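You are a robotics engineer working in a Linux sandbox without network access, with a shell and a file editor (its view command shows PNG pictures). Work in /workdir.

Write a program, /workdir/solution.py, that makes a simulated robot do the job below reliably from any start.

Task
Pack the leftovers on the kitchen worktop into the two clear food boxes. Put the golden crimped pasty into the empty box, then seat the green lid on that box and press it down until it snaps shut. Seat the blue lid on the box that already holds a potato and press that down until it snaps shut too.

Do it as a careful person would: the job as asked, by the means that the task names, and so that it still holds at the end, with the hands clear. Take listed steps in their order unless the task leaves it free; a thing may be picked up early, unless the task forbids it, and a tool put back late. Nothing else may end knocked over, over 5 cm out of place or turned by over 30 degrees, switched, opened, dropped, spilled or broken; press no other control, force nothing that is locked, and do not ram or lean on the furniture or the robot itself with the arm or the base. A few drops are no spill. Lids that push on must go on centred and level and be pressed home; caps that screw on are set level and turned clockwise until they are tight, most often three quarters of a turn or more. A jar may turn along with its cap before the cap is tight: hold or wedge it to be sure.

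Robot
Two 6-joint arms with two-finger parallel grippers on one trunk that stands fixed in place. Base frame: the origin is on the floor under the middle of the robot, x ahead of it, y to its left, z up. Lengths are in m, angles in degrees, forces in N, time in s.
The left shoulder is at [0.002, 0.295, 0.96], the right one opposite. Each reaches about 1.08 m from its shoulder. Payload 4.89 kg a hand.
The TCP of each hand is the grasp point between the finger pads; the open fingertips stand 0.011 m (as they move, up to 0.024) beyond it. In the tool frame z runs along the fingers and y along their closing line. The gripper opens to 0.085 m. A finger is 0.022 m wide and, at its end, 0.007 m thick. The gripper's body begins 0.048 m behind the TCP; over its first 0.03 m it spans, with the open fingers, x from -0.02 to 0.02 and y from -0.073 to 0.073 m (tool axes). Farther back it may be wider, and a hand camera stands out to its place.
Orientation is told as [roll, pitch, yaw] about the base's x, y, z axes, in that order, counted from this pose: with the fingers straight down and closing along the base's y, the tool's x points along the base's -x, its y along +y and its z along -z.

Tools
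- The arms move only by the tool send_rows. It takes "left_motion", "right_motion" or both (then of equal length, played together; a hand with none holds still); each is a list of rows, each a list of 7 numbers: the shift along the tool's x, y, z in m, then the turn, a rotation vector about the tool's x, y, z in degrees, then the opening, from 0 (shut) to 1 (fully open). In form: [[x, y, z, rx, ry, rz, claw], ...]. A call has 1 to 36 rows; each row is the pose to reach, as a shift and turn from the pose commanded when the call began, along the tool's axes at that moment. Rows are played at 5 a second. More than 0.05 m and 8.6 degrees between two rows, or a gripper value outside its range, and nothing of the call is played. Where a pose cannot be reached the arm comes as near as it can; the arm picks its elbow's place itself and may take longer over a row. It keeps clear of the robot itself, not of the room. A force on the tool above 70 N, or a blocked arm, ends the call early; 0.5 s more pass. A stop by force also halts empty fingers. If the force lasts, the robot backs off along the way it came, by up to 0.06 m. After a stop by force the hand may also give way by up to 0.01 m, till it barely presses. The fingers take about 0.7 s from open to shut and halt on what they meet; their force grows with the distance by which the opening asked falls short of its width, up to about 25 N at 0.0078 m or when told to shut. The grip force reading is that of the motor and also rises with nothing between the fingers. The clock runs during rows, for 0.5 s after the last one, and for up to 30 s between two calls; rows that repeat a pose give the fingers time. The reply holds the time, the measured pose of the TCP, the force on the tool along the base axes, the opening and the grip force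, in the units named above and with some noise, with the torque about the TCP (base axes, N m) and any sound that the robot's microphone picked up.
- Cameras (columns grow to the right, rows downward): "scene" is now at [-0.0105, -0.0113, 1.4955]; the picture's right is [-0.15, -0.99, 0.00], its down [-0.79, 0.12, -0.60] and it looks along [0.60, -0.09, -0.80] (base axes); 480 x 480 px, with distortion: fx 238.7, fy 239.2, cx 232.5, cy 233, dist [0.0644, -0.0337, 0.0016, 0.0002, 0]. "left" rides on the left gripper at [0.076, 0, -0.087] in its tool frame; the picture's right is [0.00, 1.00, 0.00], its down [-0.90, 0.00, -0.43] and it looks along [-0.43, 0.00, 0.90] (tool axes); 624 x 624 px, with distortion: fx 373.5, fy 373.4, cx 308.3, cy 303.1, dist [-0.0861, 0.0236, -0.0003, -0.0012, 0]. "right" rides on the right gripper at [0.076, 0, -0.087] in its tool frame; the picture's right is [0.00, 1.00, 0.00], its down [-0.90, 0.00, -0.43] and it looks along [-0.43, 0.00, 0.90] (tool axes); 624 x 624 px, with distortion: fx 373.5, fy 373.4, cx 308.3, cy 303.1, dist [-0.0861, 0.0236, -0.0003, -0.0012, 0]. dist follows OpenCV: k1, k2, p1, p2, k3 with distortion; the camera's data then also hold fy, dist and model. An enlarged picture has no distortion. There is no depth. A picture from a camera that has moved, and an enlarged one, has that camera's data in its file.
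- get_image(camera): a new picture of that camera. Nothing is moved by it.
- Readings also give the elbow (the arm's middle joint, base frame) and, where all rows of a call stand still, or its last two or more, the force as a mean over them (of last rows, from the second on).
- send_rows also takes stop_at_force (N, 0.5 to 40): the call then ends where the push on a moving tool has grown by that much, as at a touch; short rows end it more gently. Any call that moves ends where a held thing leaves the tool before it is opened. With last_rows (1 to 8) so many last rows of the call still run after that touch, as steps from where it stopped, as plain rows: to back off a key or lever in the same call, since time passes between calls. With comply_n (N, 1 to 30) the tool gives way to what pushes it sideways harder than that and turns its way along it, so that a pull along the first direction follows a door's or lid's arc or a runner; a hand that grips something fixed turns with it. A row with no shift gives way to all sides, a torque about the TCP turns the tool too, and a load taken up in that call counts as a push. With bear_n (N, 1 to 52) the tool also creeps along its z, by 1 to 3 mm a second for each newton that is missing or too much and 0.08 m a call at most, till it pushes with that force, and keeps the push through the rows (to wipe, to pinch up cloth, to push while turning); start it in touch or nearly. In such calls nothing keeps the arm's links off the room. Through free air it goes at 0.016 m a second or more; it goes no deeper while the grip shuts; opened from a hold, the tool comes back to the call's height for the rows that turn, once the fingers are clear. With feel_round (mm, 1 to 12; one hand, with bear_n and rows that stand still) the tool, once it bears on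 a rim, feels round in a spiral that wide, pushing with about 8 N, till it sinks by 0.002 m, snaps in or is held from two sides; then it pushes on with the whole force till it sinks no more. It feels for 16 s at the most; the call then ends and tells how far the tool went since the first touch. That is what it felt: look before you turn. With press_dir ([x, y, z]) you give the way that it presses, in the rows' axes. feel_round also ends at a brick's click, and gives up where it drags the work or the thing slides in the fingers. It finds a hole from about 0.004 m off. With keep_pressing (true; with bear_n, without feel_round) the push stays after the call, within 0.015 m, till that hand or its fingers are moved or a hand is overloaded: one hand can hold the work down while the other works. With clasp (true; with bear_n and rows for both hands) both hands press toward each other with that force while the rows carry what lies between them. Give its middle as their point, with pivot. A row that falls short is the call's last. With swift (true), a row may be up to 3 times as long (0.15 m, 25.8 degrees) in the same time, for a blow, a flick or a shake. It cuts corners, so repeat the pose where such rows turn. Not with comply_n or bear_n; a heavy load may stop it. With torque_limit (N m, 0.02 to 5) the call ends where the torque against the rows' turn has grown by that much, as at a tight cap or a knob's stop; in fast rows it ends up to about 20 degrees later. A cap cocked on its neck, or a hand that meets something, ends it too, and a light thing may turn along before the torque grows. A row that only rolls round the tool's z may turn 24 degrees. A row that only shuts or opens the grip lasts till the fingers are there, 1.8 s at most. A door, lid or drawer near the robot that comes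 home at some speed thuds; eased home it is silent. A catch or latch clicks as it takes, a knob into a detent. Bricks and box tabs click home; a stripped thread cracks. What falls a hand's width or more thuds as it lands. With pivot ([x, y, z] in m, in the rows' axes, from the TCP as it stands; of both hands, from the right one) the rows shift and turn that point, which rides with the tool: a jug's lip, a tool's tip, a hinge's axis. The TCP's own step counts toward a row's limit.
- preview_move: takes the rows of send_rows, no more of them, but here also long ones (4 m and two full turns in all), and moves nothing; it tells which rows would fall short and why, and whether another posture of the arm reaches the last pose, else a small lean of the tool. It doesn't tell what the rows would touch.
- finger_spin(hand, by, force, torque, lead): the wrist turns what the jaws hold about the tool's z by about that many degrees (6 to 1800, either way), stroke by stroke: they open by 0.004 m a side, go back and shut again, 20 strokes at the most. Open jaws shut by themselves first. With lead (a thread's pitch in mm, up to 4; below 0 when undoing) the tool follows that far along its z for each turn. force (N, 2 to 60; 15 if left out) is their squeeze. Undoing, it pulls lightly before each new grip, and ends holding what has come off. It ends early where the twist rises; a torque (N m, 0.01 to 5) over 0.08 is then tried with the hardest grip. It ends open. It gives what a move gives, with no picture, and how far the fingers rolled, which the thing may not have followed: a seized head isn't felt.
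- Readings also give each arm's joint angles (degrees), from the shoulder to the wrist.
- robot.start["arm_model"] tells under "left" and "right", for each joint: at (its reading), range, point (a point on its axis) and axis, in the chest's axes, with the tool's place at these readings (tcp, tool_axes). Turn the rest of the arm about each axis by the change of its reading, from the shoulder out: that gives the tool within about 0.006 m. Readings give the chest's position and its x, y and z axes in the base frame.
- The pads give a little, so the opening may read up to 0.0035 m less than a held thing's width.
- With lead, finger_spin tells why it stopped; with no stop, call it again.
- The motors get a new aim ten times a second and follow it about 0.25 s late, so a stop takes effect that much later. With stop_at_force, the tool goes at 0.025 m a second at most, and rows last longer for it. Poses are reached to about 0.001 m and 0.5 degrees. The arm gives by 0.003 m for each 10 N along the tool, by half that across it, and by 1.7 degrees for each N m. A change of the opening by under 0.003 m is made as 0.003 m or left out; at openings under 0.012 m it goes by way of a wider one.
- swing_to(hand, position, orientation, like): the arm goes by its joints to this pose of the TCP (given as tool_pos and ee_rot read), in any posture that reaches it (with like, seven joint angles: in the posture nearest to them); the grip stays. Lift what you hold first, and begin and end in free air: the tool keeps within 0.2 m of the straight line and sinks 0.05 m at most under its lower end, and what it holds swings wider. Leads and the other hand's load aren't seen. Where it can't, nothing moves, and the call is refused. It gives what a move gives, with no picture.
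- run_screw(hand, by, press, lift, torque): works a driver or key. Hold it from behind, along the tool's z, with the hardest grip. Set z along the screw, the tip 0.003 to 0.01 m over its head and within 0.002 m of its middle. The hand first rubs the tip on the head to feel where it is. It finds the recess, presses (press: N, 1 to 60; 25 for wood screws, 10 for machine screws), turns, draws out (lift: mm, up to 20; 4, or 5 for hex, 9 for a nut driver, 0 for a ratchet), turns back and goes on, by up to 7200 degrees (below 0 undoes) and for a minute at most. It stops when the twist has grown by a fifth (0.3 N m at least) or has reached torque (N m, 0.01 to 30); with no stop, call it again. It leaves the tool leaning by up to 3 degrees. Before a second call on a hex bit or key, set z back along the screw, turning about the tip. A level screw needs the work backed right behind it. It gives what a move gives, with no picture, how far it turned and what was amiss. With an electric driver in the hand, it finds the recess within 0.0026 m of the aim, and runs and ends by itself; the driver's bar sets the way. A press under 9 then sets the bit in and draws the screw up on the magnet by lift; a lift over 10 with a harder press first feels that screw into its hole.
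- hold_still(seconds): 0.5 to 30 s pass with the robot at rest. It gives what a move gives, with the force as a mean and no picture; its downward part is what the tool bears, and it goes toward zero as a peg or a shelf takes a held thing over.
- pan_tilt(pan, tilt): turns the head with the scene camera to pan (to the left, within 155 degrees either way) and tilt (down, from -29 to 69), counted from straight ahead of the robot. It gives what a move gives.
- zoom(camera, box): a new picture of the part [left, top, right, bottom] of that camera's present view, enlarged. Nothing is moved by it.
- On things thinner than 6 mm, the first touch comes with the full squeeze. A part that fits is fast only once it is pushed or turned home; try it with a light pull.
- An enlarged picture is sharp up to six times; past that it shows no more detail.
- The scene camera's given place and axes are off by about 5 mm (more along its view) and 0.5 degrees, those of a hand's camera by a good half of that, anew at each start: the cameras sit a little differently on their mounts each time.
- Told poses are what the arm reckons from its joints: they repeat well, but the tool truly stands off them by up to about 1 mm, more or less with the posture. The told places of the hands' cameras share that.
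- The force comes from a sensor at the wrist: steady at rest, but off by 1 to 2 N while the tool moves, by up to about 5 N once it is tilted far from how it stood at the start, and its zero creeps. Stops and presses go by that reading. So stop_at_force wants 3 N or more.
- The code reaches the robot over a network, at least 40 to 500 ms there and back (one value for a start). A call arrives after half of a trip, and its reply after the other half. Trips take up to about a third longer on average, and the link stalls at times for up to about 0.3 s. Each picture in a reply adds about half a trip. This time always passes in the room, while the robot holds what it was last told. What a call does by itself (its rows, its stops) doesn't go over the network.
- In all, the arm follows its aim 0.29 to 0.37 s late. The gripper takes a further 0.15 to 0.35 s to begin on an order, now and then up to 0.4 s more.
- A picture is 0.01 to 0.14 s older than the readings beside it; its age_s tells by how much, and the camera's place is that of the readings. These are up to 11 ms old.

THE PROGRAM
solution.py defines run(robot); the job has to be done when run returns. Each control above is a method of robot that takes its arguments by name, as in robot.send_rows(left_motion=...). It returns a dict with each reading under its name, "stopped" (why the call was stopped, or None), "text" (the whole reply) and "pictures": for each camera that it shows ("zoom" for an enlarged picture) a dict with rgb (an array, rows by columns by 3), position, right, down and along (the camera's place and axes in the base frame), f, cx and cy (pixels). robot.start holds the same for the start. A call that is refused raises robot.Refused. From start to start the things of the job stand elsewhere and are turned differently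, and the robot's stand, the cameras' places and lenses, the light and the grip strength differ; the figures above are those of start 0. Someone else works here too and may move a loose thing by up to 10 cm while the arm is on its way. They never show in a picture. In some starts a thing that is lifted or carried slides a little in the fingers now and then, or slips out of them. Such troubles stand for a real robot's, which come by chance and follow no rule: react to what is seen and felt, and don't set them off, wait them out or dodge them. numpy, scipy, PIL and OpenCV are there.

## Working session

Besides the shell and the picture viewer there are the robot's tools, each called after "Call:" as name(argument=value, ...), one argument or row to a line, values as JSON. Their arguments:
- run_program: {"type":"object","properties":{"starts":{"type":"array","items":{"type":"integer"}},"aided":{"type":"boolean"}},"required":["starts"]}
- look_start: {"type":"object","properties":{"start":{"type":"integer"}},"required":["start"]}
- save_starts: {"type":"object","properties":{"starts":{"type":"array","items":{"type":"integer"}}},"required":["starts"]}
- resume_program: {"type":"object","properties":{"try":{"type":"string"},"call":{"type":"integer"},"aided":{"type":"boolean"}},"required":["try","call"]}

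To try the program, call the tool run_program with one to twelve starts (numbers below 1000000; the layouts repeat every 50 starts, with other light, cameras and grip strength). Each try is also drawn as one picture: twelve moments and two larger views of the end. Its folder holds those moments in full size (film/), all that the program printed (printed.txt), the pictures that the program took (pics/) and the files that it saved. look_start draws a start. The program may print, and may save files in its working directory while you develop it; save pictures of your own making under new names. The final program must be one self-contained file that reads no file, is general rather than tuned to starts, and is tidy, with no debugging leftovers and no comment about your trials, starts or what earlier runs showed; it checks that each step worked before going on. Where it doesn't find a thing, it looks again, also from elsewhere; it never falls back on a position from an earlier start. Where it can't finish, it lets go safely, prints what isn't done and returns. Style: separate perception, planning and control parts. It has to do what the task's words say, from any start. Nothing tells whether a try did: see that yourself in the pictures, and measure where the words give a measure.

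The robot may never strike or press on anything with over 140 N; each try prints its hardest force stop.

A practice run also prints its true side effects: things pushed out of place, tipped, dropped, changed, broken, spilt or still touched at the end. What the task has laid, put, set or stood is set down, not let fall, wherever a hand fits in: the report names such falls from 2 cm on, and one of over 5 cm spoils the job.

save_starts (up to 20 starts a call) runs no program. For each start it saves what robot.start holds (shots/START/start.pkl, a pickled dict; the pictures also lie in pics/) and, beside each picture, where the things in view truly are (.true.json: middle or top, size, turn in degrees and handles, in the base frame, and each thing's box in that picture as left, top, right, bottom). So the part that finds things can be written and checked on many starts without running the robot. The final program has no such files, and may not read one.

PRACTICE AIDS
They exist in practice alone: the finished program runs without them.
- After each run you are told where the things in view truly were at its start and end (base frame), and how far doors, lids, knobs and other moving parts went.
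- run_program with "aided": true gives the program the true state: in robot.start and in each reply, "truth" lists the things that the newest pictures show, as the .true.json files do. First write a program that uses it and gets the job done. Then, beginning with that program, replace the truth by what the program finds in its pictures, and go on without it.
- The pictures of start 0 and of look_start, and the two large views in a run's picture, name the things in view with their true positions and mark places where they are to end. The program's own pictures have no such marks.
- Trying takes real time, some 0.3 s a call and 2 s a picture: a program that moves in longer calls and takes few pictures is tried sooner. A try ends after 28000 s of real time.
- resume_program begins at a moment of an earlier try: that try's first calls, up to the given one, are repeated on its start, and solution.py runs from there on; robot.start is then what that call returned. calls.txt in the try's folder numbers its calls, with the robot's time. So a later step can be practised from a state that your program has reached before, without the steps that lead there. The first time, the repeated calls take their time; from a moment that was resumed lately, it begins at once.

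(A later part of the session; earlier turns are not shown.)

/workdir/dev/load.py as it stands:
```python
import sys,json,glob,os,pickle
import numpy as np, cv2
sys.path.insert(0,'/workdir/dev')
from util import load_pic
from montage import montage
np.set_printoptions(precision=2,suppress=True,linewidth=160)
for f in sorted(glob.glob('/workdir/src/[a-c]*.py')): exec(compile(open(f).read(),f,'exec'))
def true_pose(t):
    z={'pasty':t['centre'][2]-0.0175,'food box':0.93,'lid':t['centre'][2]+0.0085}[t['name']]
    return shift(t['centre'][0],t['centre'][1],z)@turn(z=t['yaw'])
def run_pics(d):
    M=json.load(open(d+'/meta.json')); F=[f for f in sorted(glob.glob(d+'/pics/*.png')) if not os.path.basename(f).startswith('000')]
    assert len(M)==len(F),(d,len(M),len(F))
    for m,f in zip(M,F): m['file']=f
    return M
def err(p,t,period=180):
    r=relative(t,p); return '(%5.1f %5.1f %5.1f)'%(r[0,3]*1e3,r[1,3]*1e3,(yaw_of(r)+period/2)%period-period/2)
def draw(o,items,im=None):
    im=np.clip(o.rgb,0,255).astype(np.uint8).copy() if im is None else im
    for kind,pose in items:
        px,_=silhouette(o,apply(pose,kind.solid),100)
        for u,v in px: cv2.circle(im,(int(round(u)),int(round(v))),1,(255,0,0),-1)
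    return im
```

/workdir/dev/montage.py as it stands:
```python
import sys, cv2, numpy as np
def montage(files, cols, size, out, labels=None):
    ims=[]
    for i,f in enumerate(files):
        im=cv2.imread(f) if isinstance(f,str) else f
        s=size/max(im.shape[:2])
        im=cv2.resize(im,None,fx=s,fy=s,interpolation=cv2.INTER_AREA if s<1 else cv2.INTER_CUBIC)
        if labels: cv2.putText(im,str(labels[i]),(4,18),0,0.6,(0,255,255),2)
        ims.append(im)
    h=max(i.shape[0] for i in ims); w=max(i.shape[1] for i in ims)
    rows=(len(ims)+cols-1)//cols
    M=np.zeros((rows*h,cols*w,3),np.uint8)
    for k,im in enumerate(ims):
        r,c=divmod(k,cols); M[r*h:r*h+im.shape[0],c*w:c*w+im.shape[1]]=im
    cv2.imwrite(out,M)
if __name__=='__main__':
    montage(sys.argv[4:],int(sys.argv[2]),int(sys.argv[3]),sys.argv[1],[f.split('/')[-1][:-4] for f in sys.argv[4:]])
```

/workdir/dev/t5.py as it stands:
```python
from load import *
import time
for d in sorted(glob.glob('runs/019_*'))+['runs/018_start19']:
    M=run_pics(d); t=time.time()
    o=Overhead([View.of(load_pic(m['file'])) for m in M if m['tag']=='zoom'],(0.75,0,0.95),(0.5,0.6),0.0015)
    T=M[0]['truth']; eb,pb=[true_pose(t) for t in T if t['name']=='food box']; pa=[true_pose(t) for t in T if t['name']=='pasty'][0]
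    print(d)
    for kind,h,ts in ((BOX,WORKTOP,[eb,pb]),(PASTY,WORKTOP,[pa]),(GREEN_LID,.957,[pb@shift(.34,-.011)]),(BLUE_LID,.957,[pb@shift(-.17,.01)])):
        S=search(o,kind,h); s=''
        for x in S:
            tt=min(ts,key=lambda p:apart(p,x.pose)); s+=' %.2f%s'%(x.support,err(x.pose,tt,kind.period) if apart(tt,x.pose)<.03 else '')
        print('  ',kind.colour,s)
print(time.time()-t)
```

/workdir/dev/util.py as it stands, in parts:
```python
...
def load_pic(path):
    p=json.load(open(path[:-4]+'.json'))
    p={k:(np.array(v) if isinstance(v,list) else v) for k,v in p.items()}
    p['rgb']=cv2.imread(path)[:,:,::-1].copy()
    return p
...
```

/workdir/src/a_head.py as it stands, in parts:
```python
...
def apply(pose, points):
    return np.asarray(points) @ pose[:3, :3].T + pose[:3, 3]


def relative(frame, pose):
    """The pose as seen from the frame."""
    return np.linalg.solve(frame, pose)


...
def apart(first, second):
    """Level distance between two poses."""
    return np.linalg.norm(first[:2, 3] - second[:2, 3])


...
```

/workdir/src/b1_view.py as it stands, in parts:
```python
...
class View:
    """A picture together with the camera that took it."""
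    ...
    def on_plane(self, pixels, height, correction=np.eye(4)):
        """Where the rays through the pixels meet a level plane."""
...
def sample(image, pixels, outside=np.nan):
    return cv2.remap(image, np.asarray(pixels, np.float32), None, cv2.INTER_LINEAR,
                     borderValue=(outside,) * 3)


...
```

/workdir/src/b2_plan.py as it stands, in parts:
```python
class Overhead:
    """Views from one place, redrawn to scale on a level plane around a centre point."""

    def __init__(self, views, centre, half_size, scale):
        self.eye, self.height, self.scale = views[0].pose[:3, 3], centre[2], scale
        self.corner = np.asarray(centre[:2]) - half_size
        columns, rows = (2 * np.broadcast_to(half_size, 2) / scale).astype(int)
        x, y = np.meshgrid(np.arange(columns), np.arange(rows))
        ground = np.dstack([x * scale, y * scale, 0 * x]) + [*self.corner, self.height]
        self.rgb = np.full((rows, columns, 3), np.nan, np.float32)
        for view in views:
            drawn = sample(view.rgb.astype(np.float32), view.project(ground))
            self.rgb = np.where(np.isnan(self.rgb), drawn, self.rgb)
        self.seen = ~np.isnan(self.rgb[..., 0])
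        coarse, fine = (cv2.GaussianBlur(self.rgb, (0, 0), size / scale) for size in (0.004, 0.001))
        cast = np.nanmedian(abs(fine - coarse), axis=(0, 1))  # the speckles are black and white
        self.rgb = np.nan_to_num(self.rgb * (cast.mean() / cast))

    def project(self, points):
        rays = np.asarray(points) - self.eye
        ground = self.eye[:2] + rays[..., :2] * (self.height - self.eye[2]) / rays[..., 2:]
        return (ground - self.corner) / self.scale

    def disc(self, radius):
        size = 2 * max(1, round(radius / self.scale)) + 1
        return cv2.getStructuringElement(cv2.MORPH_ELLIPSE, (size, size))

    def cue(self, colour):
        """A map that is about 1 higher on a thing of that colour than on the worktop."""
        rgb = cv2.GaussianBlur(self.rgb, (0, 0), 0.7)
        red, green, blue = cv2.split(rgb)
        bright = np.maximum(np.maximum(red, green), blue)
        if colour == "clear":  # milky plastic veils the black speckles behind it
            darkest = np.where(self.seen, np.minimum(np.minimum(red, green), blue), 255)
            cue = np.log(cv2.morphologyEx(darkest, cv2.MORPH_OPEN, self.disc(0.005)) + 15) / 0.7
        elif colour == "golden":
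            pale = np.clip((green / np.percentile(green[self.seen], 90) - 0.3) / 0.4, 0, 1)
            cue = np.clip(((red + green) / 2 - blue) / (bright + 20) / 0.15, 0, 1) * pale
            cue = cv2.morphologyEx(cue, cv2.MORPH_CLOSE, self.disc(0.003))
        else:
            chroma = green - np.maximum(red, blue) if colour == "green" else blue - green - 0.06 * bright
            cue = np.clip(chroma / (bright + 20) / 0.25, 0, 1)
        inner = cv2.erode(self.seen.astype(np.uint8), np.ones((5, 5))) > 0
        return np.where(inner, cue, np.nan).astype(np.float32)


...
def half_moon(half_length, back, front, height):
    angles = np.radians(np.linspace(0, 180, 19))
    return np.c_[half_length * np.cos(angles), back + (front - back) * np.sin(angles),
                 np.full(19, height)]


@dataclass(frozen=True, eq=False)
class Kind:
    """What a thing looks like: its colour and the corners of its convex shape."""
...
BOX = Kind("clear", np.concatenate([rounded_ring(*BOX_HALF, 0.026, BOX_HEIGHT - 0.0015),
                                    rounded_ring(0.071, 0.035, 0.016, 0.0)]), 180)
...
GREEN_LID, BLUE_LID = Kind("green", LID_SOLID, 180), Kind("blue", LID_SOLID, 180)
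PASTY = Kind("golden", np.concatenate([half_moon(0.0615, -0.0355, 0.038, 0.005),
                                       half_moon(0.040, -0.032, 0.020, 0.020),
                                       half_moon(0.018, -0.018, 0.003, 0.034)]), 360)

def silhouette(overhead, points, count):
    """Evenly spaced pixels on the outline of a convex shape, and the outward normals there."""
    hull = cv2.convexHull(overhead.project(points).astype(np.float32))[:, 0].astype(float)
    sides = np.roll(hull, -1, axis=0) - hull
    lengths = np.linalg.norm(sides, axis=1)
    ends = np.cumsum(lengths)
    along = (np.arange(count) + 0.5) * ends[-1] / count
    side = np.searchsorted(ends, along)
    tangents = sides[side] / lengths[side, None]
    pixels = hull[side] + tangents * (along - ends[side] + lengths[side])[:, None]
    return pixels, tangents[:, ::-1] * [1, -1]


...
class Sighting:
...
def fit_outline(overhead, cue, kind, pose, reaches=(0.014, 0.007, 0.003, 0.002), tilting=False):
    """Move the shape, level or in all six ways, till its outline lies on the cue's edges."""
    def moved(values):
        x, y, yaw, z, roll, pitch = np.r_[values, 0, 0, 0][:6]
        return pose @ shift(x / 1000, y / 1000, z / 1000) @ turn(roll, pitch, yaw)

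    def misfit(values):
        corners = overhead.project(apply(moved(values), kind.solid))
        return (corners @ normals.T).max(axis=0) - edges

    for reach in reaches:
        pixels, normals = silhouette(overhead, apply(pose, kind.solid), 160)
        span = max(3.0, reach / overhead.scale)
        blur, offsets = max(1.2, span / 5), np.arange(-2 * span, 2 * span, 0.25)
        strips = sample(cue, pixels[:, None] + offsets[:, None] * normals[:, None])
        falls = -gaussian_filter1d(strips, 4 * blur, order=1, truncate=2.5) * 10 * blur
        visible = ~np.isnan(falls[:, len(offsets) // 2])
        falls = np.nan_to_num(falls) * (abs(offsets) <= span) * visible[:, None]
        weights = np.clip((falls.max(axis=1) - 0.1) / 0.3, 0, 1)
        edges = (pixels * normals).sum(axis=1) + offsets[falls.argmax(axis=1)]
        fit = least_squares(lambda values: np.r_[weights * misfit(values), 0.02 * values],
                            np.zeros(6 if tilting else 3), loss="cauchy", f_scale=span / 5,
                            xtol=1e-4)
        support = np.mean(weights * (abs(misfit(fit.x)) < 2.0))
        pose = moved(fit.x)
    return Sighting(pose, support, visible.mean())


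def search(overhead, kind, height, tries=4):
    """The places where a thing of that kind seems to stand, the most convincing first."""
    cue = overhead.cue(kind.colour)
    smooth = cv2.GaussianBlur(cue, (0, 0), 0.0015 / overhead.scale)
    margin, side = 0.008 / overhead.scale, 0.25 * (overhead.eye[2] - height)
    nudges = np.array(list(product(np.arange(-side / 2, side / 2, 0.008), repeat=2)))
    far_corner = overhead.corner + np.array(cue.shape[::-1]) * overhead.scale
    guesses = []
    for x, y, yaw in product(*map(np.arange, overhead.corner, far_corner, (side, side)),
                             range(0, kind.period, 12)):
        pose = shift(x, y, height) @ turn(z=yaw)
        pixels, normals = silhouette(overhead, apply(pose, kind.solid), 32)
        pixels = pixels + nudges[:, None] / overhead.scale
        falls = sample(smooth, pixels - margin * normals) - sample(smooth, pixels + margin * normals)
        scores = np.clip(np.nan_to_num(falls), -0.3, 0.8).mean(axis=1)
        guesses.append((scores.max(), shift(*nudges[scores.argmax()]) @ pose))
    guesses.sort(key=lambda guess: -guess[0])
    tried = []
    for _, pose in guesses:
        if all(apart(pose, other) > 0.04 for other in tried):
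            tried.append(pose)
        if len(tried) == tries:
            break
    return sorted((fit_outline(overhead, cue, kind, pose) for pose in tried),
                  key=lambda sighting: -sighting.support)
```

View /workdir/view/m.png

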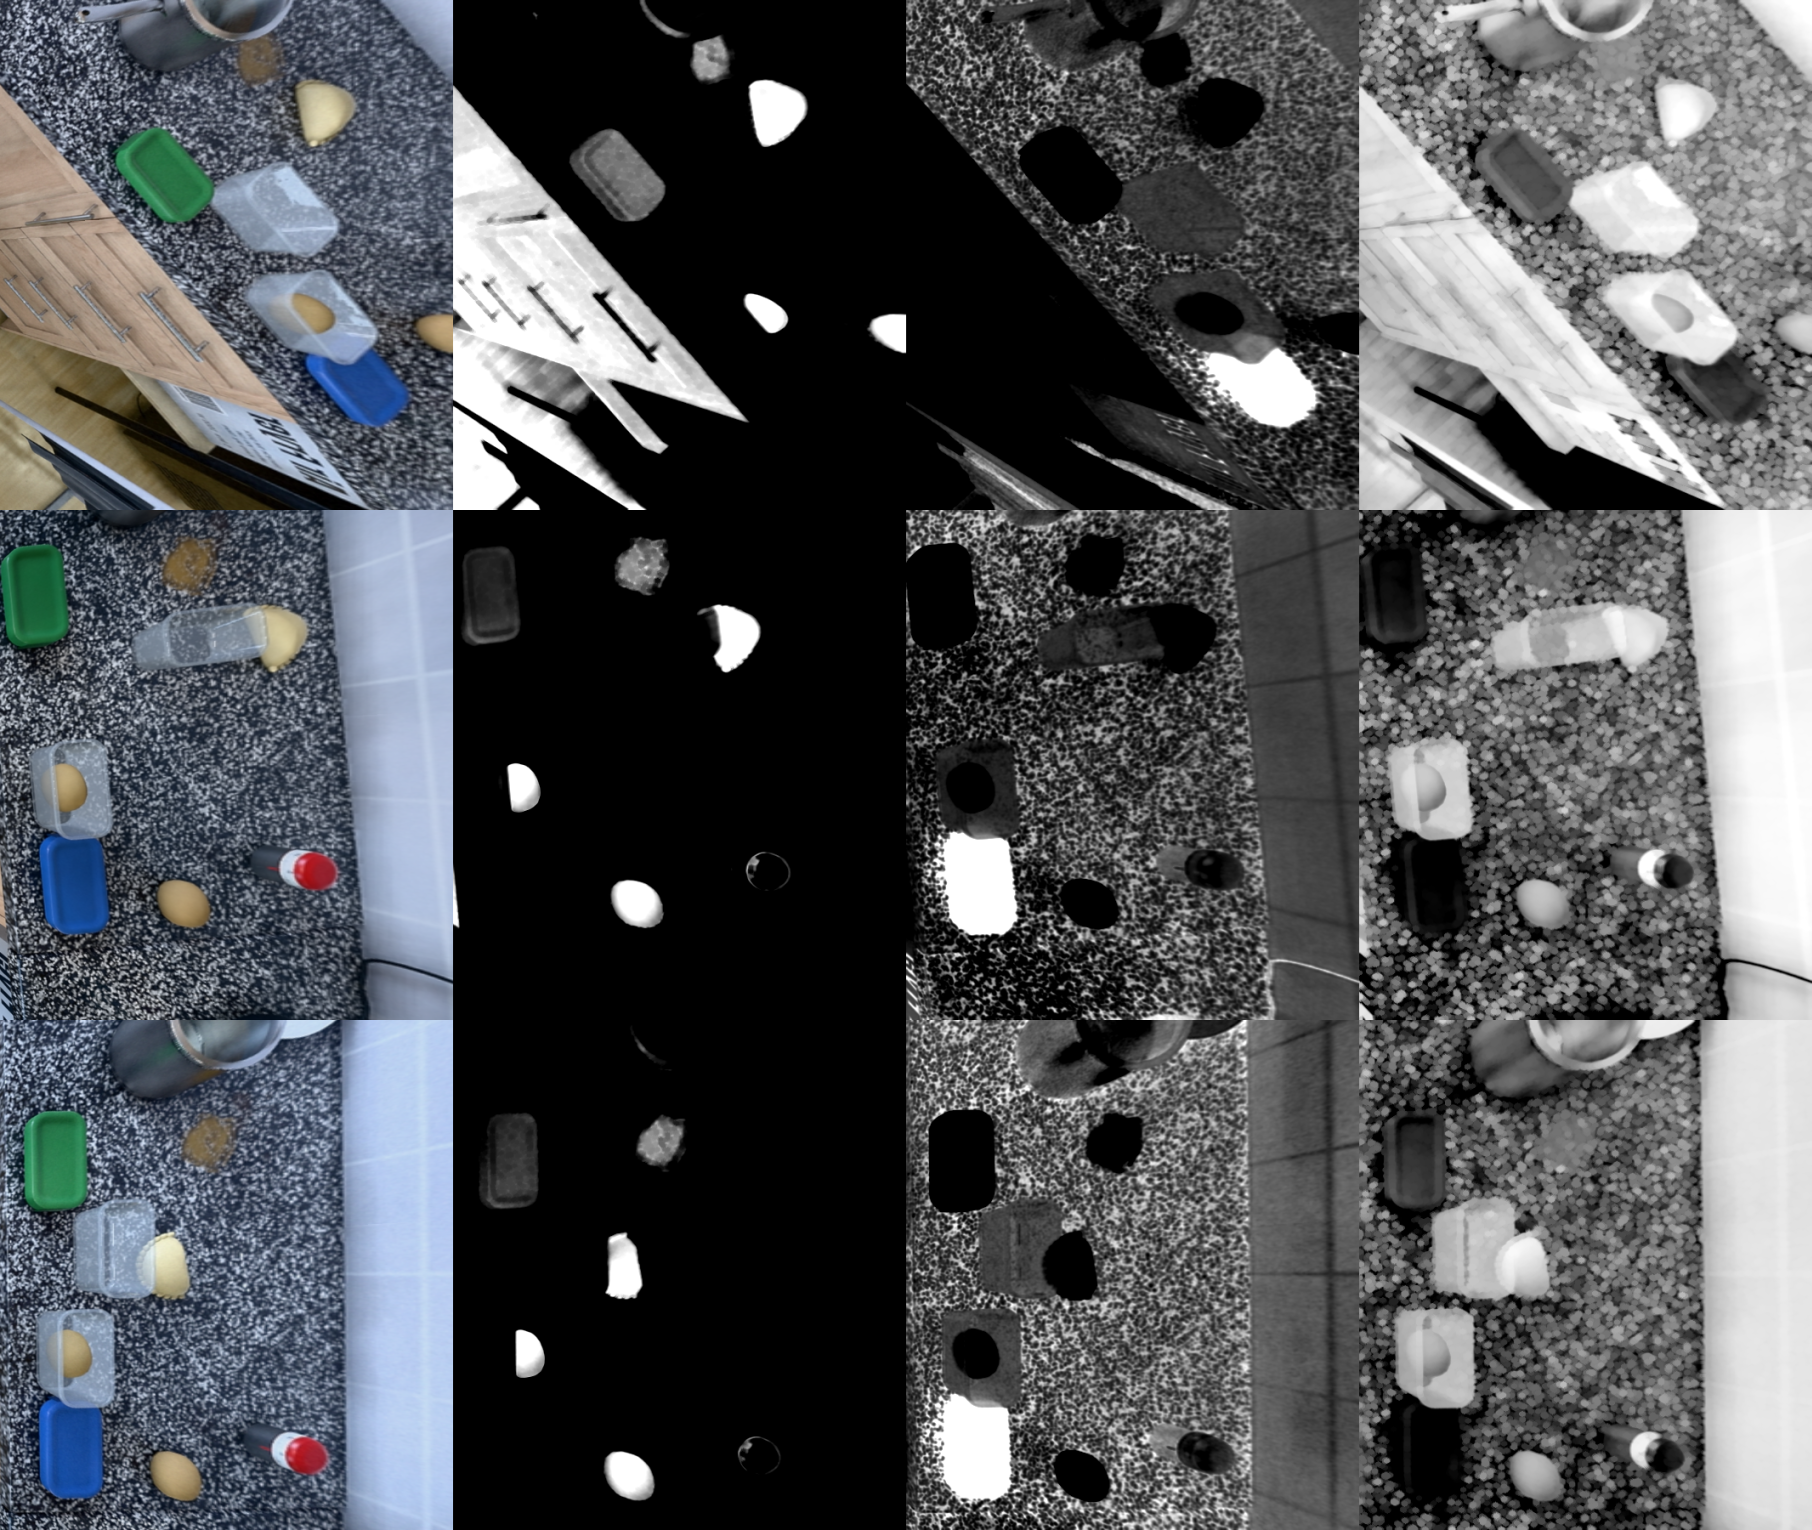

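```bash
cd /workdir && python3 - <<'E'
s=open('src/b2_plan.py').read()
a=s.index('        coarse, fine = ('); b=s.index('    def project')
s=s[:a]+'''        self.rgb = self.balanced(self.rgb)

    def balanced(self, rgb):
        """Colours in which the worktop's speckles are grey and its white ones read 1."""
        coarse, fine = (cv2.GaussianBlur(rgb, (0, 0), size / self.scale) for size in (0.004, 0.001))
        contrast = abs(fine - coarse)
        busy = cv2.blur(np.nan_to_num(contrast.min(axis=2)), (round(0.02 / self.scale),) * 2)
        speckled = (busy >= np.percentile(busy[self.seen], 70)) & ~np.isnan(contrast[..., 0])
        cast, middle = np.median(contrast[speckled], axis=0), np.median(coarse[speckled], axis=0)
        rgb = (rgb - middle) * (cast.mean() / cast) + middle.mean()
        return np.nan_to_num(rgb / np.percentile(rgb[speckled], 90)).clip(0, None)

'''+s[b:]
a=s.index('        if colour == "clear":'); b=s.index('        inner = ')
s=s[:a]+'''        if colour == "clear":  # milky plastic veils the black speckles behind it
            darkest = np.where(self.seen, rgb.min(axis=2), 1)
            cue = np.log(cv2.morphologyEx(darkest, cv2.MORPH_OPEN, self.disc(0.005)) + 0.1) / 0.7
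        elif colour == "golden":
            cue = ramp((red - blue) / (bright + 0.1), 0.04, 0.2) * ramp(green, 0.3, 0.7)
            cue = cv2.morphologyEx(cue, cv2.MORPH_CLOSE, self.disc(0.003))
        elif colour == "green":
            cue = ramp((green - np.maximum(red, blue)) / (bright + 0.2), 0.02, 0.25)
        else:
            cue = ramp((blue - np.maximum(red, green)) / (bright + 0.2), 0.02, 0.2)
'''+s[b:]
s=s.replace('class Overhead:','''def ramp(values, low, high):
    return np.clip((values - low) / (high - low), 0, 1)


class Overhead:''').replace("np.clip((falls.max(axis=1) - 0.1) / 0.3, 0, 1)","ramp(falls.max(axis=1), 0.1, 0.4)")
open('src/b2_plan.py','w').write(s)
E
cat > dev/t7.py <<'E'
from load import *
C=pickle.load(open('dev/calib.pkl','rb'))
g=np.stack(np.meshgrid(np.arange(-66,67)*1e-3,np.arange(-44,45)*1e-3,np.arange(0,42)*1e-3,indexing='ij'),-1)
S=np.zeros(g.shape[:3]); N=S.copy(); n=0
for d in sorted(glob.glob('runs/019_*'))+['runs/018_start19']:
    for m in run_pics(d):
        if m['cam']=='scene': continue
        ts=[true_pose(t) for t in m['truth'] if t['name']=='pasty']
        if not ts: continue
        v=View.of(load_pic(m['file']),C[d,m['cam']]); o=Overhead([v],apply(ts[0],[0,0,.01]),0.14,0.0006)
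        if o.seen.mean()<.2: continue
        cue=o.cue('golden'); f=fit_outline(o,cue,PASTY,ts[0])
        px,nn=silhouette(o,apply(ts[0],PASTY.solid),100)
        if not (sample(cue,(px-nn*9)[None])>.5).all(): continue
        c=sample(cue,o.project(apply(ts[0],g)).reshape(133,-1,2)).reshape(g.shape[:3]); S+=c<.5; n+=1
        e=relative(ts[0],v.pose)[:3,3]; print(d[14:],e,round(f.support,2),err(f.pose,ts[0],360))
print(n); V=S<=1
for z in range(0,42,3):
    i,j=np.nonzero(V[:,:,z])
    if len(i): print(z,i.min()-66,i.max()-66,j.min()-44,j.max()-44, 'y at widest',j[i==i.min()].mean()-44)
E
python3 dev/t7.py
```

```text
111 [ 0.01 -0.11  0.22] 0.49 ( -2.3   3.0   6.7)
13 [ 0.05 -0.14  0.17] 0.44 (  1.7   7.3 -10.9)Traceback (most recent call last):
  File "/workdir/dev/t7.py", line 10, in <module>
    v=View.of(load_pic(m['file']),C[d,m['cam']]); o=Overhead([v],apply(ts[0],[0,0,.01]),0.14,0.0006)
                                                    ~~~~~~~~^^^^^^^^^^^^^^^^^^^^^^^^^^^^^^^^^^^^^^^^
  File "/workdir/src/b2_plan.py", line 19, in __init__
    self.rgb = self.balanced(self.rgb)
               ~~~~~~~~~~~~~^^^^^^^^^^
  File "/workdir/src/b2_plan.py", line 26, in balanced
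    speckled = (busy >= np.percentile(busy[self.seen], 70)) & ~np.isnan(contrast[..., 0])
                        ~~~~~~~~~~~~~^^^^^^^^^^^^^^^^^^^^^
    return _quantile_unchecked(
        a, q, axis, out, overwrite_input, method, keepdims, weights)
    return _ureduce(a,
                    func=_quantile_ureduce_func,
    ...<5 lines>...
                    overwrite_input=overwrite_input,
                    method=method)
    r = func(a, **kwargs)
    result = _quantile(arr,
                       quantiles=q,
    ...<2 lines>...
                       out=out,
                       weights=wgt)
    slices_having_nans = np.isnan(arr[-1, ...])
                                  ~~~^^^^^^^^^
IndexError: index -1 is out of bounds for axis 0 with size 0
```

```bash
cd /workdir && python3 - <<'E'
s=open('dev/t7.py').read()
s=s.replace("; o=Overhead([v]","\n        if abs(v.project(ts[0][:3,3])-312).max()>300: continue\n        o=Overhead([v]")
s=s.replace("        e=relative","        ims.append(cv2.resize(draw(o,[(PASTY,ts[0])])[100:-100,100:-100],(320,320)))\n        e=relative").replace("n=0\n","n=0; ims=[]\n")
s+="ims=ims[:24]; ims+=[ims[0]*0]*(-len(ims)%6); cv2.imwrite('view/m.png',np.vstack([np.hstack(ims[i:i+6]) for i in range(0,len(ims),6)])[:,:,::-1])\n"
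open('dev/t7.py','w').write(s)
s=open('dev/load.py').read().replace("np.clip(o.rgb,0,255)","np.clip(o.rgb*170,0,255)"); open('dev/load.py','w').write(s)
E
python3 dev/t7.py
```

```text
111 [ 0.01 -0.11  0.22] 0.49 ( -2.3   3.0   6.7)
13 [ 0.05 -0.14  0.17] 0.44 (  1.7   7.3 -10.9)
15 [-0.12  0.27  0.22] 0.66 ( -2.5  -3.1   6.8)
15 [-0.3   0.07  0.22] 0.62 (  1.0  -1.4  -0.5)
15 [0.02 0.1  0.18] 0.84 ( -2.0  -2.4   0.9)
26 [0.   0.04 0.22] 0.76 ( -0.5  -0.3  -0.3)
26 [ 0.23 -0.13  0.21] 0.48 ( -6.2   4.7   5.5)
3 [-0.17  0.22  0.22] 0.67 (  0.9  -2.5   2.3)
58 [0.   0.04 0.21] 0.8 (  0.4   0.1  -1.7)
7 [-0.09 -0.22  0.19] 0.44 (  5.6  10.3  -3.4)
7 [-0.01 -0.16  0.22] 0.36 ( -3.4   4.3   7.6)
7 [ 0.17 -0.17  0.21] 0.31 ( -1.6   6.3  -9.8)
19 [-0.05  0.13  0.22] 0.77 (  0.2  -2.5   0.3)
19 [0.   0.04 0.22] 0.76 ( -0.2   1.2  -0.5)
19 [0.07 0.12 0.21] 0.81 ( -1.6  -1.2  -1.4)
19 [0.03 0.16 0.22] 0.82 ( -1.4  -2.5  -0.1)
16
0 -56 57 -34 31 y at widest -28.5
3 -58 59 -37 33 y at widest -28.5
6 -60 60 -39 36 y at widest -27.0
9 -60 60 -39 37 y at widest -31.42857142857143
12 -59 59 -37 36 y at widest -29.0
15 -56 56 -34 34 y at widest -27.0
18 -52 53 -33 30 y at widest -26.5
21 -48 49 -32 27 y at widest -27.0
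24 -44 44 -30 24 y at widest -20.5
27 -40 40 -28 20 y at widest -23.0
30 -36 35 -26 17 y at widest -22.5
33 -31 31 -23 13 y at widest -21.0
36 -27 26 -19 10 y at widest -17.5
39 -20 20 -14 6 y at widest -12.5
```

View /workdir/view/m.png

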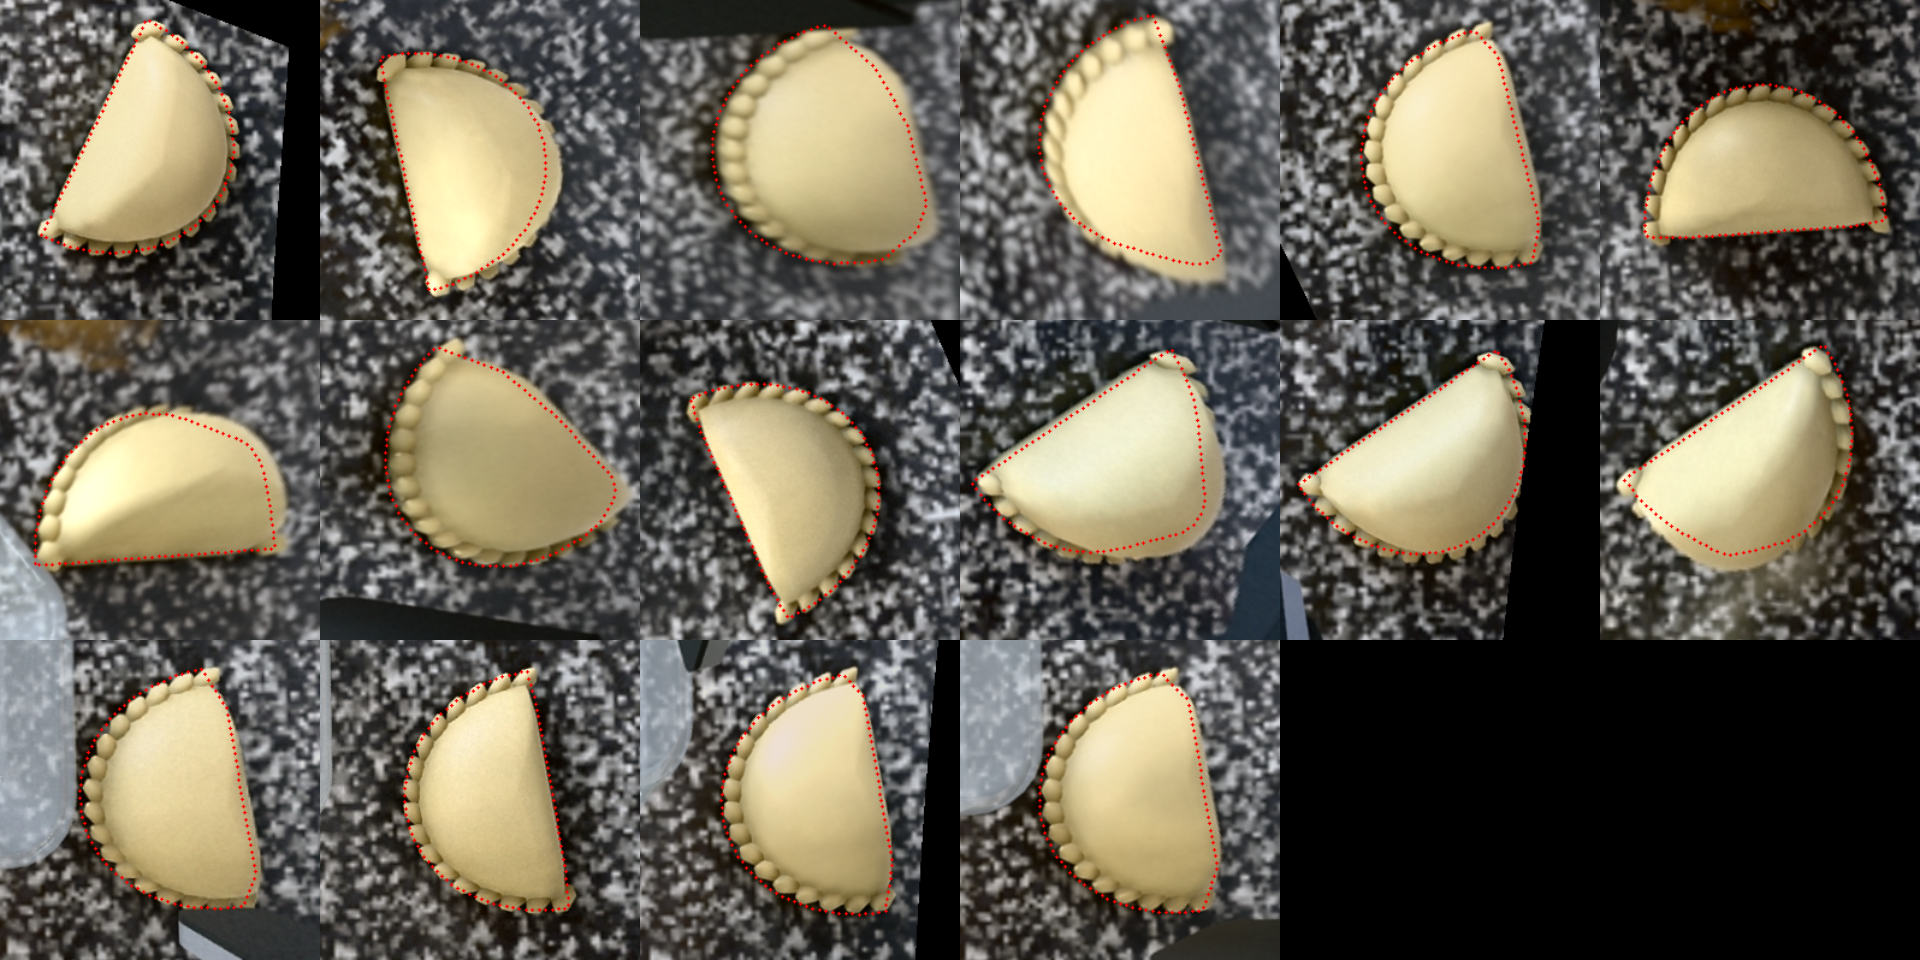

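```bash
cd /workdir && python3 - <<'E'
s=open('src/b2_plan.py').read()
a=s.index('PASTY = Kind('); b=s.index('def silhouette')
s=s[:a]+'''PASTY = Kind("golden", np.concatenate([half_moon(0.059, -0.0345, 0.035, 0.002),
                                       half_moon(0.061, -0.035, 0.037, 0.009),
                                       half_moon(0.050, -0.031, 0.028, 0.021),
                                       half_moon(0.037, -0.025, 0.018, 0.030),
                                       half_moon(0.023, -0.017, 0.007, 0.037)]), 360)


'''+s[b:]
open('src/b2_plan.py','w').write(s)
E
python3 dev/t5.py
cat > dev/t8.py <<'E'
from load import *
import time
C=pickle.load(open('dev/calib.pkl','rb'))
for tag,name,z,dz in (('box','food box',.93,.06),('lid','lid',.957,0),('pasty','pasty',.93,.01)):
  print(tag)
  for d in sorted(glob.glob('runs/019_*'))+['runs/018_start19']:
    s=d[14:].ljust(4)
    for m in run_pics(d):
        if m['tag']!=tag: continue
        kind={'box':BOX,'pasty':PASTY,'lid':GREEN_LID if m['cam']=='right' else BLUE_LID}[tag]
        v=View.of(load_pic(m['file']),C[d,m['cam']]); t=time.time()
        o=Overhead([v],v.on_plane([[312,200]],z+dz)[0],0.16,0.0005)
        S=search(o,kind,z)
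        ts=[true_pose(t) for t in m['truth'] if t['name']==name]
        s+=' | %.2f vis %.2f 2nd %.2f %s'%(S[0].support,S[0].visible,S[1].support,err(S[0].pose,min(ts,key=lambda p:apart(p,S[0].pose)),kind.period) if ts else '')
    print(s)
print(time.time()-t)
E
python3 dev/t8.py
```

```text
runs/019_start111
   clear  0.87(  1.4  -3.6  -0.4) 0.70( -0.1   0.1   2.9) 0.43 0.31
   golden  0.95( -1.8  -5.0   0.4) 0.48 0.46 0.38
   green  0.91(  1.5  -0.1  -1.3) 0.46( 13.5   0.1   0.8) 0.33 0.30
   blue  0.88(  1.5  -7.1   0.1) 0.34 0.32 0.24
runs/019_start13
   clear  0.73( 13.9 -20.3   0.0) 0.55(  9.3 -19.9   0.0) 0.36 0.35
   golden  0.87( -8.5 -27.9   6.0) 0.51 0.35 0.35
   green  0.89(  6.0 -15.8  -1.0) 0.31 0.26 0.24
   blue  0.61 0.41(-14.7   9.8 -89.0) 0.21 0.15
runs/019_start15
   clear  0.90( -5.0   1.4  -0.3) 0.75( -5.1   5.3  -0.8) 0.40 0.37
   golden  0.79(  6.6   1.5  -4.0) 0.50 0.49 0.43
   green  0.99( -9.1   1.8   0.1) 0.34 0.31 0.24
   blue  0.87( -4.2  -0.3   0.5) 0.37(  9.4  -0.6   1.5) 0.33 0.32
runs/019_start21
   clear  0.85( -3.6   3.9   0.1) 0.83(  2.7   7.3   0.4) 0.25 0.20
   golden  0.83( -2.8   7.8   4.6) 0.51 0.43 0.37
   green  0.90( -0.4   3.3   0.4) 0.34 0.33 0.31
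   blue  0.81( -5.9   1.9   0.6) 0.59( -0.0   1.2  -0.1) 0.32 0.32
runs/019_start26
   clear  0.84(  8.3   9.3   0.2) 0.80( -2.5   8.6   0.3) 0.26 0.23
   golden  0.75(-13.5  -0.2   3.9) 0.51 0.35 0.22
   green  0.74(  2.4   9.7  -2.0) 0.34 0.31 0.29
   blue  0.80( -4.8   4.1  -0.8) 0.38(-24.4   5.0  -2.0) 0.32 0.27
runs/019_start3
   clear  0.93(  6.8  -8.4   1.4) 0.79( -6.6 -10.5   0.1) 0.39 0.18
   golden  0.86(-12.0   2.9   1.0) 0.49 0.43 0.36
   green  0.99(  4.2 -11.6  -0.2) 0.89(  2.6 -11.6  -0.2) 0.34 0.21
   blue  0.86(  8.1  -9.0  -2.2) 0.32 0.29 0.18
runs/019_start30
   clear  0.94( -3.8   8.5   1.9) 0.85(-12.1  -5.7  -1.6) 0.40 0.18
   golden  0.80(-13.9   8.3   5.8) 0.49 0.46 0.32
   green  0.84( -0.8   9.8   0.5) 0.34 0.31 0.30
   blue  0.75( -6.9   6.6   1.0) 0.34 0.32( 12.9   5.7   1.6) 0.21
runs/019_start4
   clear  0.88(  4.7   2.8  -1.8) 0.65( -1.3   4.2   1.6) 0.29 0.26
   golden  0.80(  1.4  -4.6  -0.1) 0.49 0.47 0.23
   green  0.98(  0.4   3.1  -0.8) 0.32 0.32 0.32
   blue  0.81(  7.0   0.8  -3.7) 0.34 0.33 0.26
runs/019_start58
   clear  0.77( -6.1  10.1   0.3) 0.66( 14.9   4.6   3.7) 0.40 0.30
   golden  0.58(-13.2  16.8   6.0) 0.56 0.49 0.41
   green  0.85( -4.8  11.6   0.6) 0.80( -7.4  11.8   0.4) 0.32 0.28
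   blue  0.78( -7.9   6.8  -0.4) 0.34 0.33 0.16
runs/019_start7
   clear  0.88( 14.3  -2.3  -0.8) 0.84( -4.8 -14.2  -1.3) 0.33 0.25
   golden  0.91(  5.3 -16.9  -1.0) 0.42 0.41 0.38
   green  0.95( 13.0  -2.2   0.4) 0.32 0.31 0.31
   blue  0.86( 16.6  -4.3  -2.9) 0.34 0.32 0.24
runs/018_start19
   clear  0.91(  3.6  13.7  -0.1) 0.60(  2.4  12.6   1.1) 0.40 0.35
   golden  0.51 0.48 0.46 0.36
   green  0.98(  2.4  14.3   0.8) 0.33 0.32 0.31
   blue  0.84(  4.2  11.6  -3.8) 0.32 0.24 0.17
1.9953124523162842
box
111  | 0.58 vis 1.00 2nd 0.26 (  0.4   1.0  -2.6) | 0.65 vis 1.00 2nd 0.25 ( -0.3  -0.7   0.6)
13   | 0.32 vis 0.43 2nd 0.14 (  0.4  -1.0  -0.4) | 0.79 vis 1.00 2nd 0.31 ( -0.1  -0.7   0.1)
15   | 0.62 vis 1.00 2nd 0.21 (  0.0  -0.3  -2.8) | 0.69 vis 1.00 2nd 0.25 (  0.5   0.2   0.4)
21   | 0.71 vis 1.00 2nd 0.29 (  0.2  -0.9   0.6) | 0.71 vis 1.00 2nd 0.22 ( -0.2  -0.4  -1.0)
26   | 0.37 vis 0.51 2nd 0.19 ( -0.6   0.7   0.5) | 0.69 vis 1.00 2nd 0.24 (  0.6  -0.7  -0.2)
3    | 0.50 vis 1.00 2nd 0.17 ( -0.0  -1.8   1.9) | 0.67 vis 1.00 2nd 0.20 (  0.1  -0.9  -1.0)
30   | 0.71 vis 1.00 2nd 0.37 (  0.0   0.7   0.3) | 0.69 vis 1.00 2nd 0.19 (  0.2  -0.5  -0.5)
4    | 0.63 vis 1.00 2nd 0.24 ( -0.3   0.5  -1.3) | 0.19 vis 0.74 2nd 0.14 ( -5.2   9.0  14.7)
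58   | 0.49 vis 1.00 2nd 0.27 ( -0.2   0.4  -2.5) | 0.57 vis 1.00 2nd 0.18 (  0.6  -1.1   1.1)
7    | 0.67 vis 1.00 2nd 0.24 ( -0.1  -0.7  -0.1) | 0.52 vis 1.00 2nd 0.20 ( -0.2  -0.1  -3.0)
19   | 0.50 vis 1.00 2nd 0.22 ( -0.0   0.0  -2.3) | 0.69 vis 1.00 2nd 0.22 (  0.2   0.2  -0.1)
lid
111  | 0.95 vis 1.00 2nd 0.18 (  0.3  -0.9  -0.5) | 0.80 vis 1.00 2nd 0.23 ( -0.7  -1.1   1.1)
13   | 0.96 vis 1.00 2nd 0.36 (  0.3  -0.3   0.0) | 0.84 vis 0.99 2nd 0.36 (  0.0  -0.9  -0.3)
15   | 0.94 vis 1.00 2nd 0.46 (  0.4   0.1   0.1) | 0.94 vis 1.00 2nd 0.46 (  0.3   0.7  -0.4)
21   | 0.93 vis 1.00 2nd 0.46 (  0.9  -1.0   0.5) | 0.96 vis 1.00 2nd 0.45 (  0.4   0.1   0.2)
26   | 0.96 vis 1.00 2nd 0.48 ( -0.4  -0.1   0.2) | 0.97 vis 1.00 2nd 0.42 (  0.4  -0.2  -0.4)
3    | 0.96 vis 1.00 2nd 0.28 (  0.5  -0.8   0.0) | 0.93 vis 1.00 2nd 0.27 ( -0.2  -0.3  -0.2)
30   | 0.95 vis 1.00 2nd 0.29 ( -0.5  -0.5   0.7) | 1.00 vis 1.00 2nd 0.22 (  1.0  -1.0   0.4)
4    | 0.91 vis 1.00 2nd 0.34 (  0.4  -0.3  -0.1) | 0.85 vis 1.00 2nd 0.48 ( -0.7   0.0   1.0)
58   | 0.96 vis 1.00 2nd 0.45 (  0.3  -0.2   0.2) | 1.00 vis 1.00 2nd 0.46 (  0.0   0.0   0.1)
7    | 0.82 vis 1.00 2nd 0.18 (  0.1   0.2   0.7) | 0.82 vis 1.00 2nd 0.19 ( -0.2   0.0  -0.8)
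19   | 0.96 vis 1.00 2nd 0.24 (  0.0  -0.7   0.3) | 0.99 vis 1.00 2nd 0.23 (  0.3   0.3  -0.0)
pasty
111  | 0.52 vis 1.00 2nd 0.11 (  0.0   0.1   0.9)
13   | 0.51 vis 1.00 2nd 0.22 (  4.4  -1.1  -8.5)
15   | 0.76 vis 1.00 2nd 0.18 ( -2.2  -0.5   2.9)
21   | 0.54 vis 1.00 2nd 0.08 ( -0.6   0.1   2.2)
26   | 0.67 vis 1.00 2nd 0.20 ( -0.3   0.5   0.1)
3    | 0.68 vis 1.00 2nd 0.19 ( -0.5   1.2  -0.1)
30   | 0.51 vis 1.00 2nd 0.11 ( -1.5   0.9   4.1)
4    | 0.50 vis 1.00 2nd 0.20 (  2.9   1.1  -7.0)
58   | 0.59 vis 1.00 2nd 0.17 (  1.1   1.0  -2.5)
7    | 0.68 vis 1.00 2nd 0.18 (  1.7   0.6  -1.3)
19   | 0.46 vis 1.00 2nd 0.21 ( -1.7   1.8   4.8)
0.35949087142944336
```

```bash
cd /workdir && python3 - <<'E'
s=open('src/b2_plan.py').read()
a=s.index('def silhouette'); b=s.index('@dataclass\nclass Sighting')
s=s[:a]+'''def silhouette(overhead, kind, pose, count):
    """Evenly spaced points of the shape that form its outline, and the outward normals there."""
    pixels = overhead.project(apply(pose, kind.solid))
    hull = cv2.convexHull(pixels.astype(np.float32), returnPoints=False)[:, 0]
    start, end = hull, np.roll(hull, -1)
    lengths = np.linalg.norm(pixels[end] - pixels[start], axis=1)
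    along = (np.arange(count) + 0.5) * lengths.sum() / count
    side = np.searchsorted(lengths.cumsum(), along)
    left = ((lengths.cumsum()[side] - along) / lengths[side])[:, None]
    points = left * kind.solid[start[side]] + (1 - left) * kind.solid[end[side]]
    tangents = (pixels[end] - pixels[start])[side] / lengths[side, None]
    return points, tangents[:, ::-1] * [1, -1]


'''+s[b:]
s=s.replace('''        corners = overhead.project(apply(moved(values), kind.solid))
        return (corners @ normals.T).max(axis=0) - edges
''','''        return (overhead.project(apply(moved(values), points)) * normals).sum(axis=1) - edges
''').replace('''        pixels, normals = silhouette(overhead, apply(pose, kind.solid), 160)
''','''        points, normals = silhouette(overhead, kind, pose, 160)
        pixels = overhead.project(apply(pose, points))
''').replace('''        pixels, normals = silhouette(overhead, apply(pose, kind.solid), 32)
        pixels = pixels + nudges''','''        points, normals = silhouette(overhead, kind, pose, 32)
        pixels = overhead.project(apply(pose, points)) + nudges''')
open('src/b2_plan.py','w').write(s)
s=open('dev/load.py').read().replace("px,_=silhouette(o,apply(pose,kind.solid),100)","px=o.project(apply(pose,silhouette(o,kind,pose,100)[0]))"); open('dev/load.py','w').write(s)
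E
python3 dev/t5.py | sed 's/([^)]*)/*/g' | paste - - - - - ; python3 dev/t8.py
```

```text
runs/019_start111	   clear  0.85* 0.78* 0.38 0.25	   golden  0.94* 0.49 0.49 0.38	   green  0.95* 0.52* 0.33 0.31	   blue  0.87* 0.32 0.31 0.26
runs/019_start13	   clear  0.77* 0.56* 0.47 0.36	   golden  0.89* 0.51 0.45 0.42	   green  0.92* 0.32 0.29 0.17	   blue  0.65 0.36* 0.27 0.17
runs/019_start15	   clear  0.89* 0.73* 0.41 0.24	   golden  0.79* 0.49 0.47 0.43	   green  0.98* 0.57* 0.33 0.32	   blue  0.83* 0.48* 0.32 0.31
runs/019_start21	   clear  0.81* 0.77* 0.30 0.20	   golden  0.93* 0.51 0.42 0.34	   green  0.72* 0.45* 0.32 0.32	   blue  0.61* 0.38* 0.33 0.31
runs/019_start26	   clear  0.82* 0.77* 0.22 0.19	   golden  0.82* 0.51 0.49 0.36	   green  0.66* 0.32 0.31 0.31	   blue  0.63* 0.32 0.28 0.27*
runs/019_start3	   clear  0.95* 0.78* 0.37 0.29	   golden  0.84* 0.47 0.47 0.35	   green  0.99* 0.98* 0.32 0.31	   blue  0.84* 0.37* 0.32 0.32
runs/019_start30	   clear  0.92* 0.83* 0.40 0.32	   golden  0.81* 0.49 0.45 0.35	   green  0.62* 0.33 0.32 0.31	   blue  0.60* 0.33 0.27* 0.21
runs/019_start4	   clear  0.91* 0.73* 0.34 0.29	   golden  0.80* 0.50 0.47 0.45	   green  0.98* 0.33 0.32 0.32	   blue  0.88* 0.33 0.32 0.26
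runs/019_start58	   clear  0.70* 0.53* 0.40 0.35	   golden  0.60* 0.50 0.48 0.46	   green  0.73* 0.71* 0.32 0.32	   blue  0.60* 0.40* 0.33 0.29
runs/019_start7	   clear  0.87* 0.73* 0.37 0.25	   golden  0.96* 0.50 0.42 0.37	   green  0.89* 0.32 0.31 0.30	   blue  0.87* 0.34 0.32 0.25
runs/018_start19	   clear  0.88* 0.60* 0.40 0.36	   golden  0.51 0.48 0.47 0.46	   green  0.97* 0.46* 0.33 0.32	   blue  0.78* 0.32 0.25 0.18
2.213178873062134				
box
111  | 0.53 vis 1.00 2nd 0.26 (  0.0   1.4  -0.0) | 0.44 vis 1.00 2nd 0.26 ( -0.8   0.4   0.1)
13   | 0.32 vis 0.43 2nd 0.14 (  0.4  -1.0  -0.5) | 0.73 vis 1.00 2nd 0.30 ( -0.1  -0.4   0.0)
15   | 0.53 vis 1.00 2nd 0.30 (  0.5  -1.2  -0.3) | 0.66 vis 1.00 2nd 0.26 (  0.4   0.8   0.3)
21   | 0.68 vis 1.00 2nd 0.26 (  0.2  -0.8   0.2) | 0.74 vis 1.00 2nd 0.40 ( -0.1  -0.1  -0.0)
26   | 0.37 vis 0.51 2nd 0.16 ( -0.6   0.7   0.5) | 0.65 vis 1.00 2nd 0.29 (  0.6  -0.5   0.0)
3    | 0.60 vis 1.00 2nd 0.33 (  0.3  -1.0  -0.3) | 0.66 vis 1.00 2nd 0.24 (  0.2  -0.6  -0.6)
30   | 0.65 vis 1.00 2nd 0.35 ( -0.1   0.5  -0.1) | 0.64 vis 1.00 2nd 0.22 (  0.2   0.0   0.2)
4    | 0.45 vis 1.00 2nd 0.26 (  0.4   1.4  -0.1) | 0.36 vis 0.72 2nd 0.20 ( -0.9  -1.5   0.2)
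58   | 0.48 vis 1.00 2nd 0.27 (  0.0  -0.3  -0.3) | 0.62 vis 1.00 2nd 0.23 (  0.5  -0.4   0.3)
7    | 0.60 vis 1.00 2nd 0.25 (  0.1  -0.8   0.0) | 0.48 vis 1.00 2nd 0.27 ( -0.6   0.7  -0.2)
19   | 0.41 vis 1.00 2nd 0.21 ( -0.4   0.8  -0.3) | 0.73 vis 1.00 2nd 0.31 (  0.1   0.5   0.3)
lid
111  | 0.96 vis 1.00 2nd 0.45 (  0.2  -0.9   0.1) | 0.57 vis 1.00 2nd 0.33 ( -1.2  -0.6   0.1)
13   | 0.96 vis 1.00 2nd 0.42 (  0.4  -0.3  -0.0) | 0.70 vis 0.98 2nd 0.28 (  0.3  -1.3   0.3)
15   | 0.93 vis 1.00 2nd 0.47 (  0.3   0.1   0.4) | 0.98 vis 1.00 2nd 0.46 (  0.3   0.8   0.3)
21   | 0.97 vis 1.00 2nd 0.47 (  0.9  -1.0   0.4) | 0.96 vis 1.00 2nd 0.47 (  0.4   0.1   0.1)
26   | 0.96 vis 1.00 2nd 0.54 ( -0.5  -0.0   0.2) | 0.97 vis 1.00 2nd 0.45 (  0.5  -0.1   0.1)
3    | 0.96 vis 1.00 2nd 0.44 (  0.5  -0.9  -0.2) | 1.00 vis 1.00 2nd 0.46 ( -0.2  -0.2  -0.6)
30   | 0.96 vis 1.00 2nd 0.50 ( -0.5  -0.5   0.3) | 1.00 vis 1.00 2nd 0.51 (  1.0  -1.0   0.2)
4    | 0.91 vis 1.00 2nd 0.55 (  0.3  -0.3   0.2) | 0.63 vis 1.00 2nd 0.45 ( -0.4   0.5  -0.2)
58   | 0.96 vis 1.00 2nd 0.45 (  0.3  -0.2   0.1) | 1.00 vis 1.00 2nd 0.46 (  0.1   0.1   0.4)
7    | 0.96 vis 1.00 2nd 0.43 (  0.1   0.0   0.0) | 0.87 vis 1.00 2nd 0.40 (  0.2   0.2  -0.3)
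19   | 0.92 vis 1.00 2nd 0.48 ( -0.1  -0.7   0.4) | 0.99 vis 1.00 2nd 0.41 (  0.3   0.3   0.3)
pasty
111  | 0.54 vis 1.00 2nd 0.19 (  0.2  -2.1  -0.2)
13   | 0.61 vis 1.00 2nd 0.23 (  0.9  -0.7  -0.6)
15   | 0.62 vis 1.00 2nd 0.19 ( -1.8  -1.5   0.7)
21   | 0.73 vis 1.00 2nd 0.21 (  0.6  -0.2  -0.2)
26   | 0.66 vis 1.00 2nd 0.20 (  0.1  -0.6  -0.0)
3    | 0.74 vis 1.00 2nd 0.21 (  0.1   0.5  -0.5)
30   | 0.68 vis 1.00 2nd 0.17 (  1.1   0.3  -0.3)
4    | 0.52 vis 1.00 2nd 0.17 (  0.5  -0.6  -0.3)
58   | 0.63 vis 1.00 2nd 0.17 (  0.4  -0.4  -0.3)
7    | 0.59 vis 1.00 2nd 0.18 (  0.9  -0.7   0.0)
19   | 0.60 vis 1.00 2nd 0.21 (  0.7   0.4  -0.7)
0.35317206382751465
```

```bash
cd /workdir && cat > dev/t9.py <<'E'
from load import *
C=pickle.load(open('dev/calib.pkl','rb'))
rows=[]
for d in ['runs/019_start111','runs/019_start58','runs/019_start7']:
    for m in run_pics(d):
        if m['tag']!='box': continue
        v=View.of(load_pic(m['file']),C[d,m['cam']])
        o=Overhead([v],v.on_plane([[312,200]],.99)[0],0.16,0.0005)
        p=search(o,BOX,.93)[0].pose
        pts,n=silhouette(o,BOX,p,900); px=o.project(apply(p,pts)); off=np.arange(-14,14,.5)
        G=px[:,None]+off[:,None]*n[:,None]
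        a=sample(o.rgb.min(2),G).T; c=sample(o.cue('clear'),G).T
        rows+= [np.clip(a*200,0,255),np.clip((c+2.2)*110,0,255),np.zeros((4,900))]
cv2.imwrite('view/m.png',cv2.resize(np.vstack(rows).astype(np.uint8),None,fx=2,fy=1.5))
E
python3 dev/t9.py
```

```text
(no output)
```

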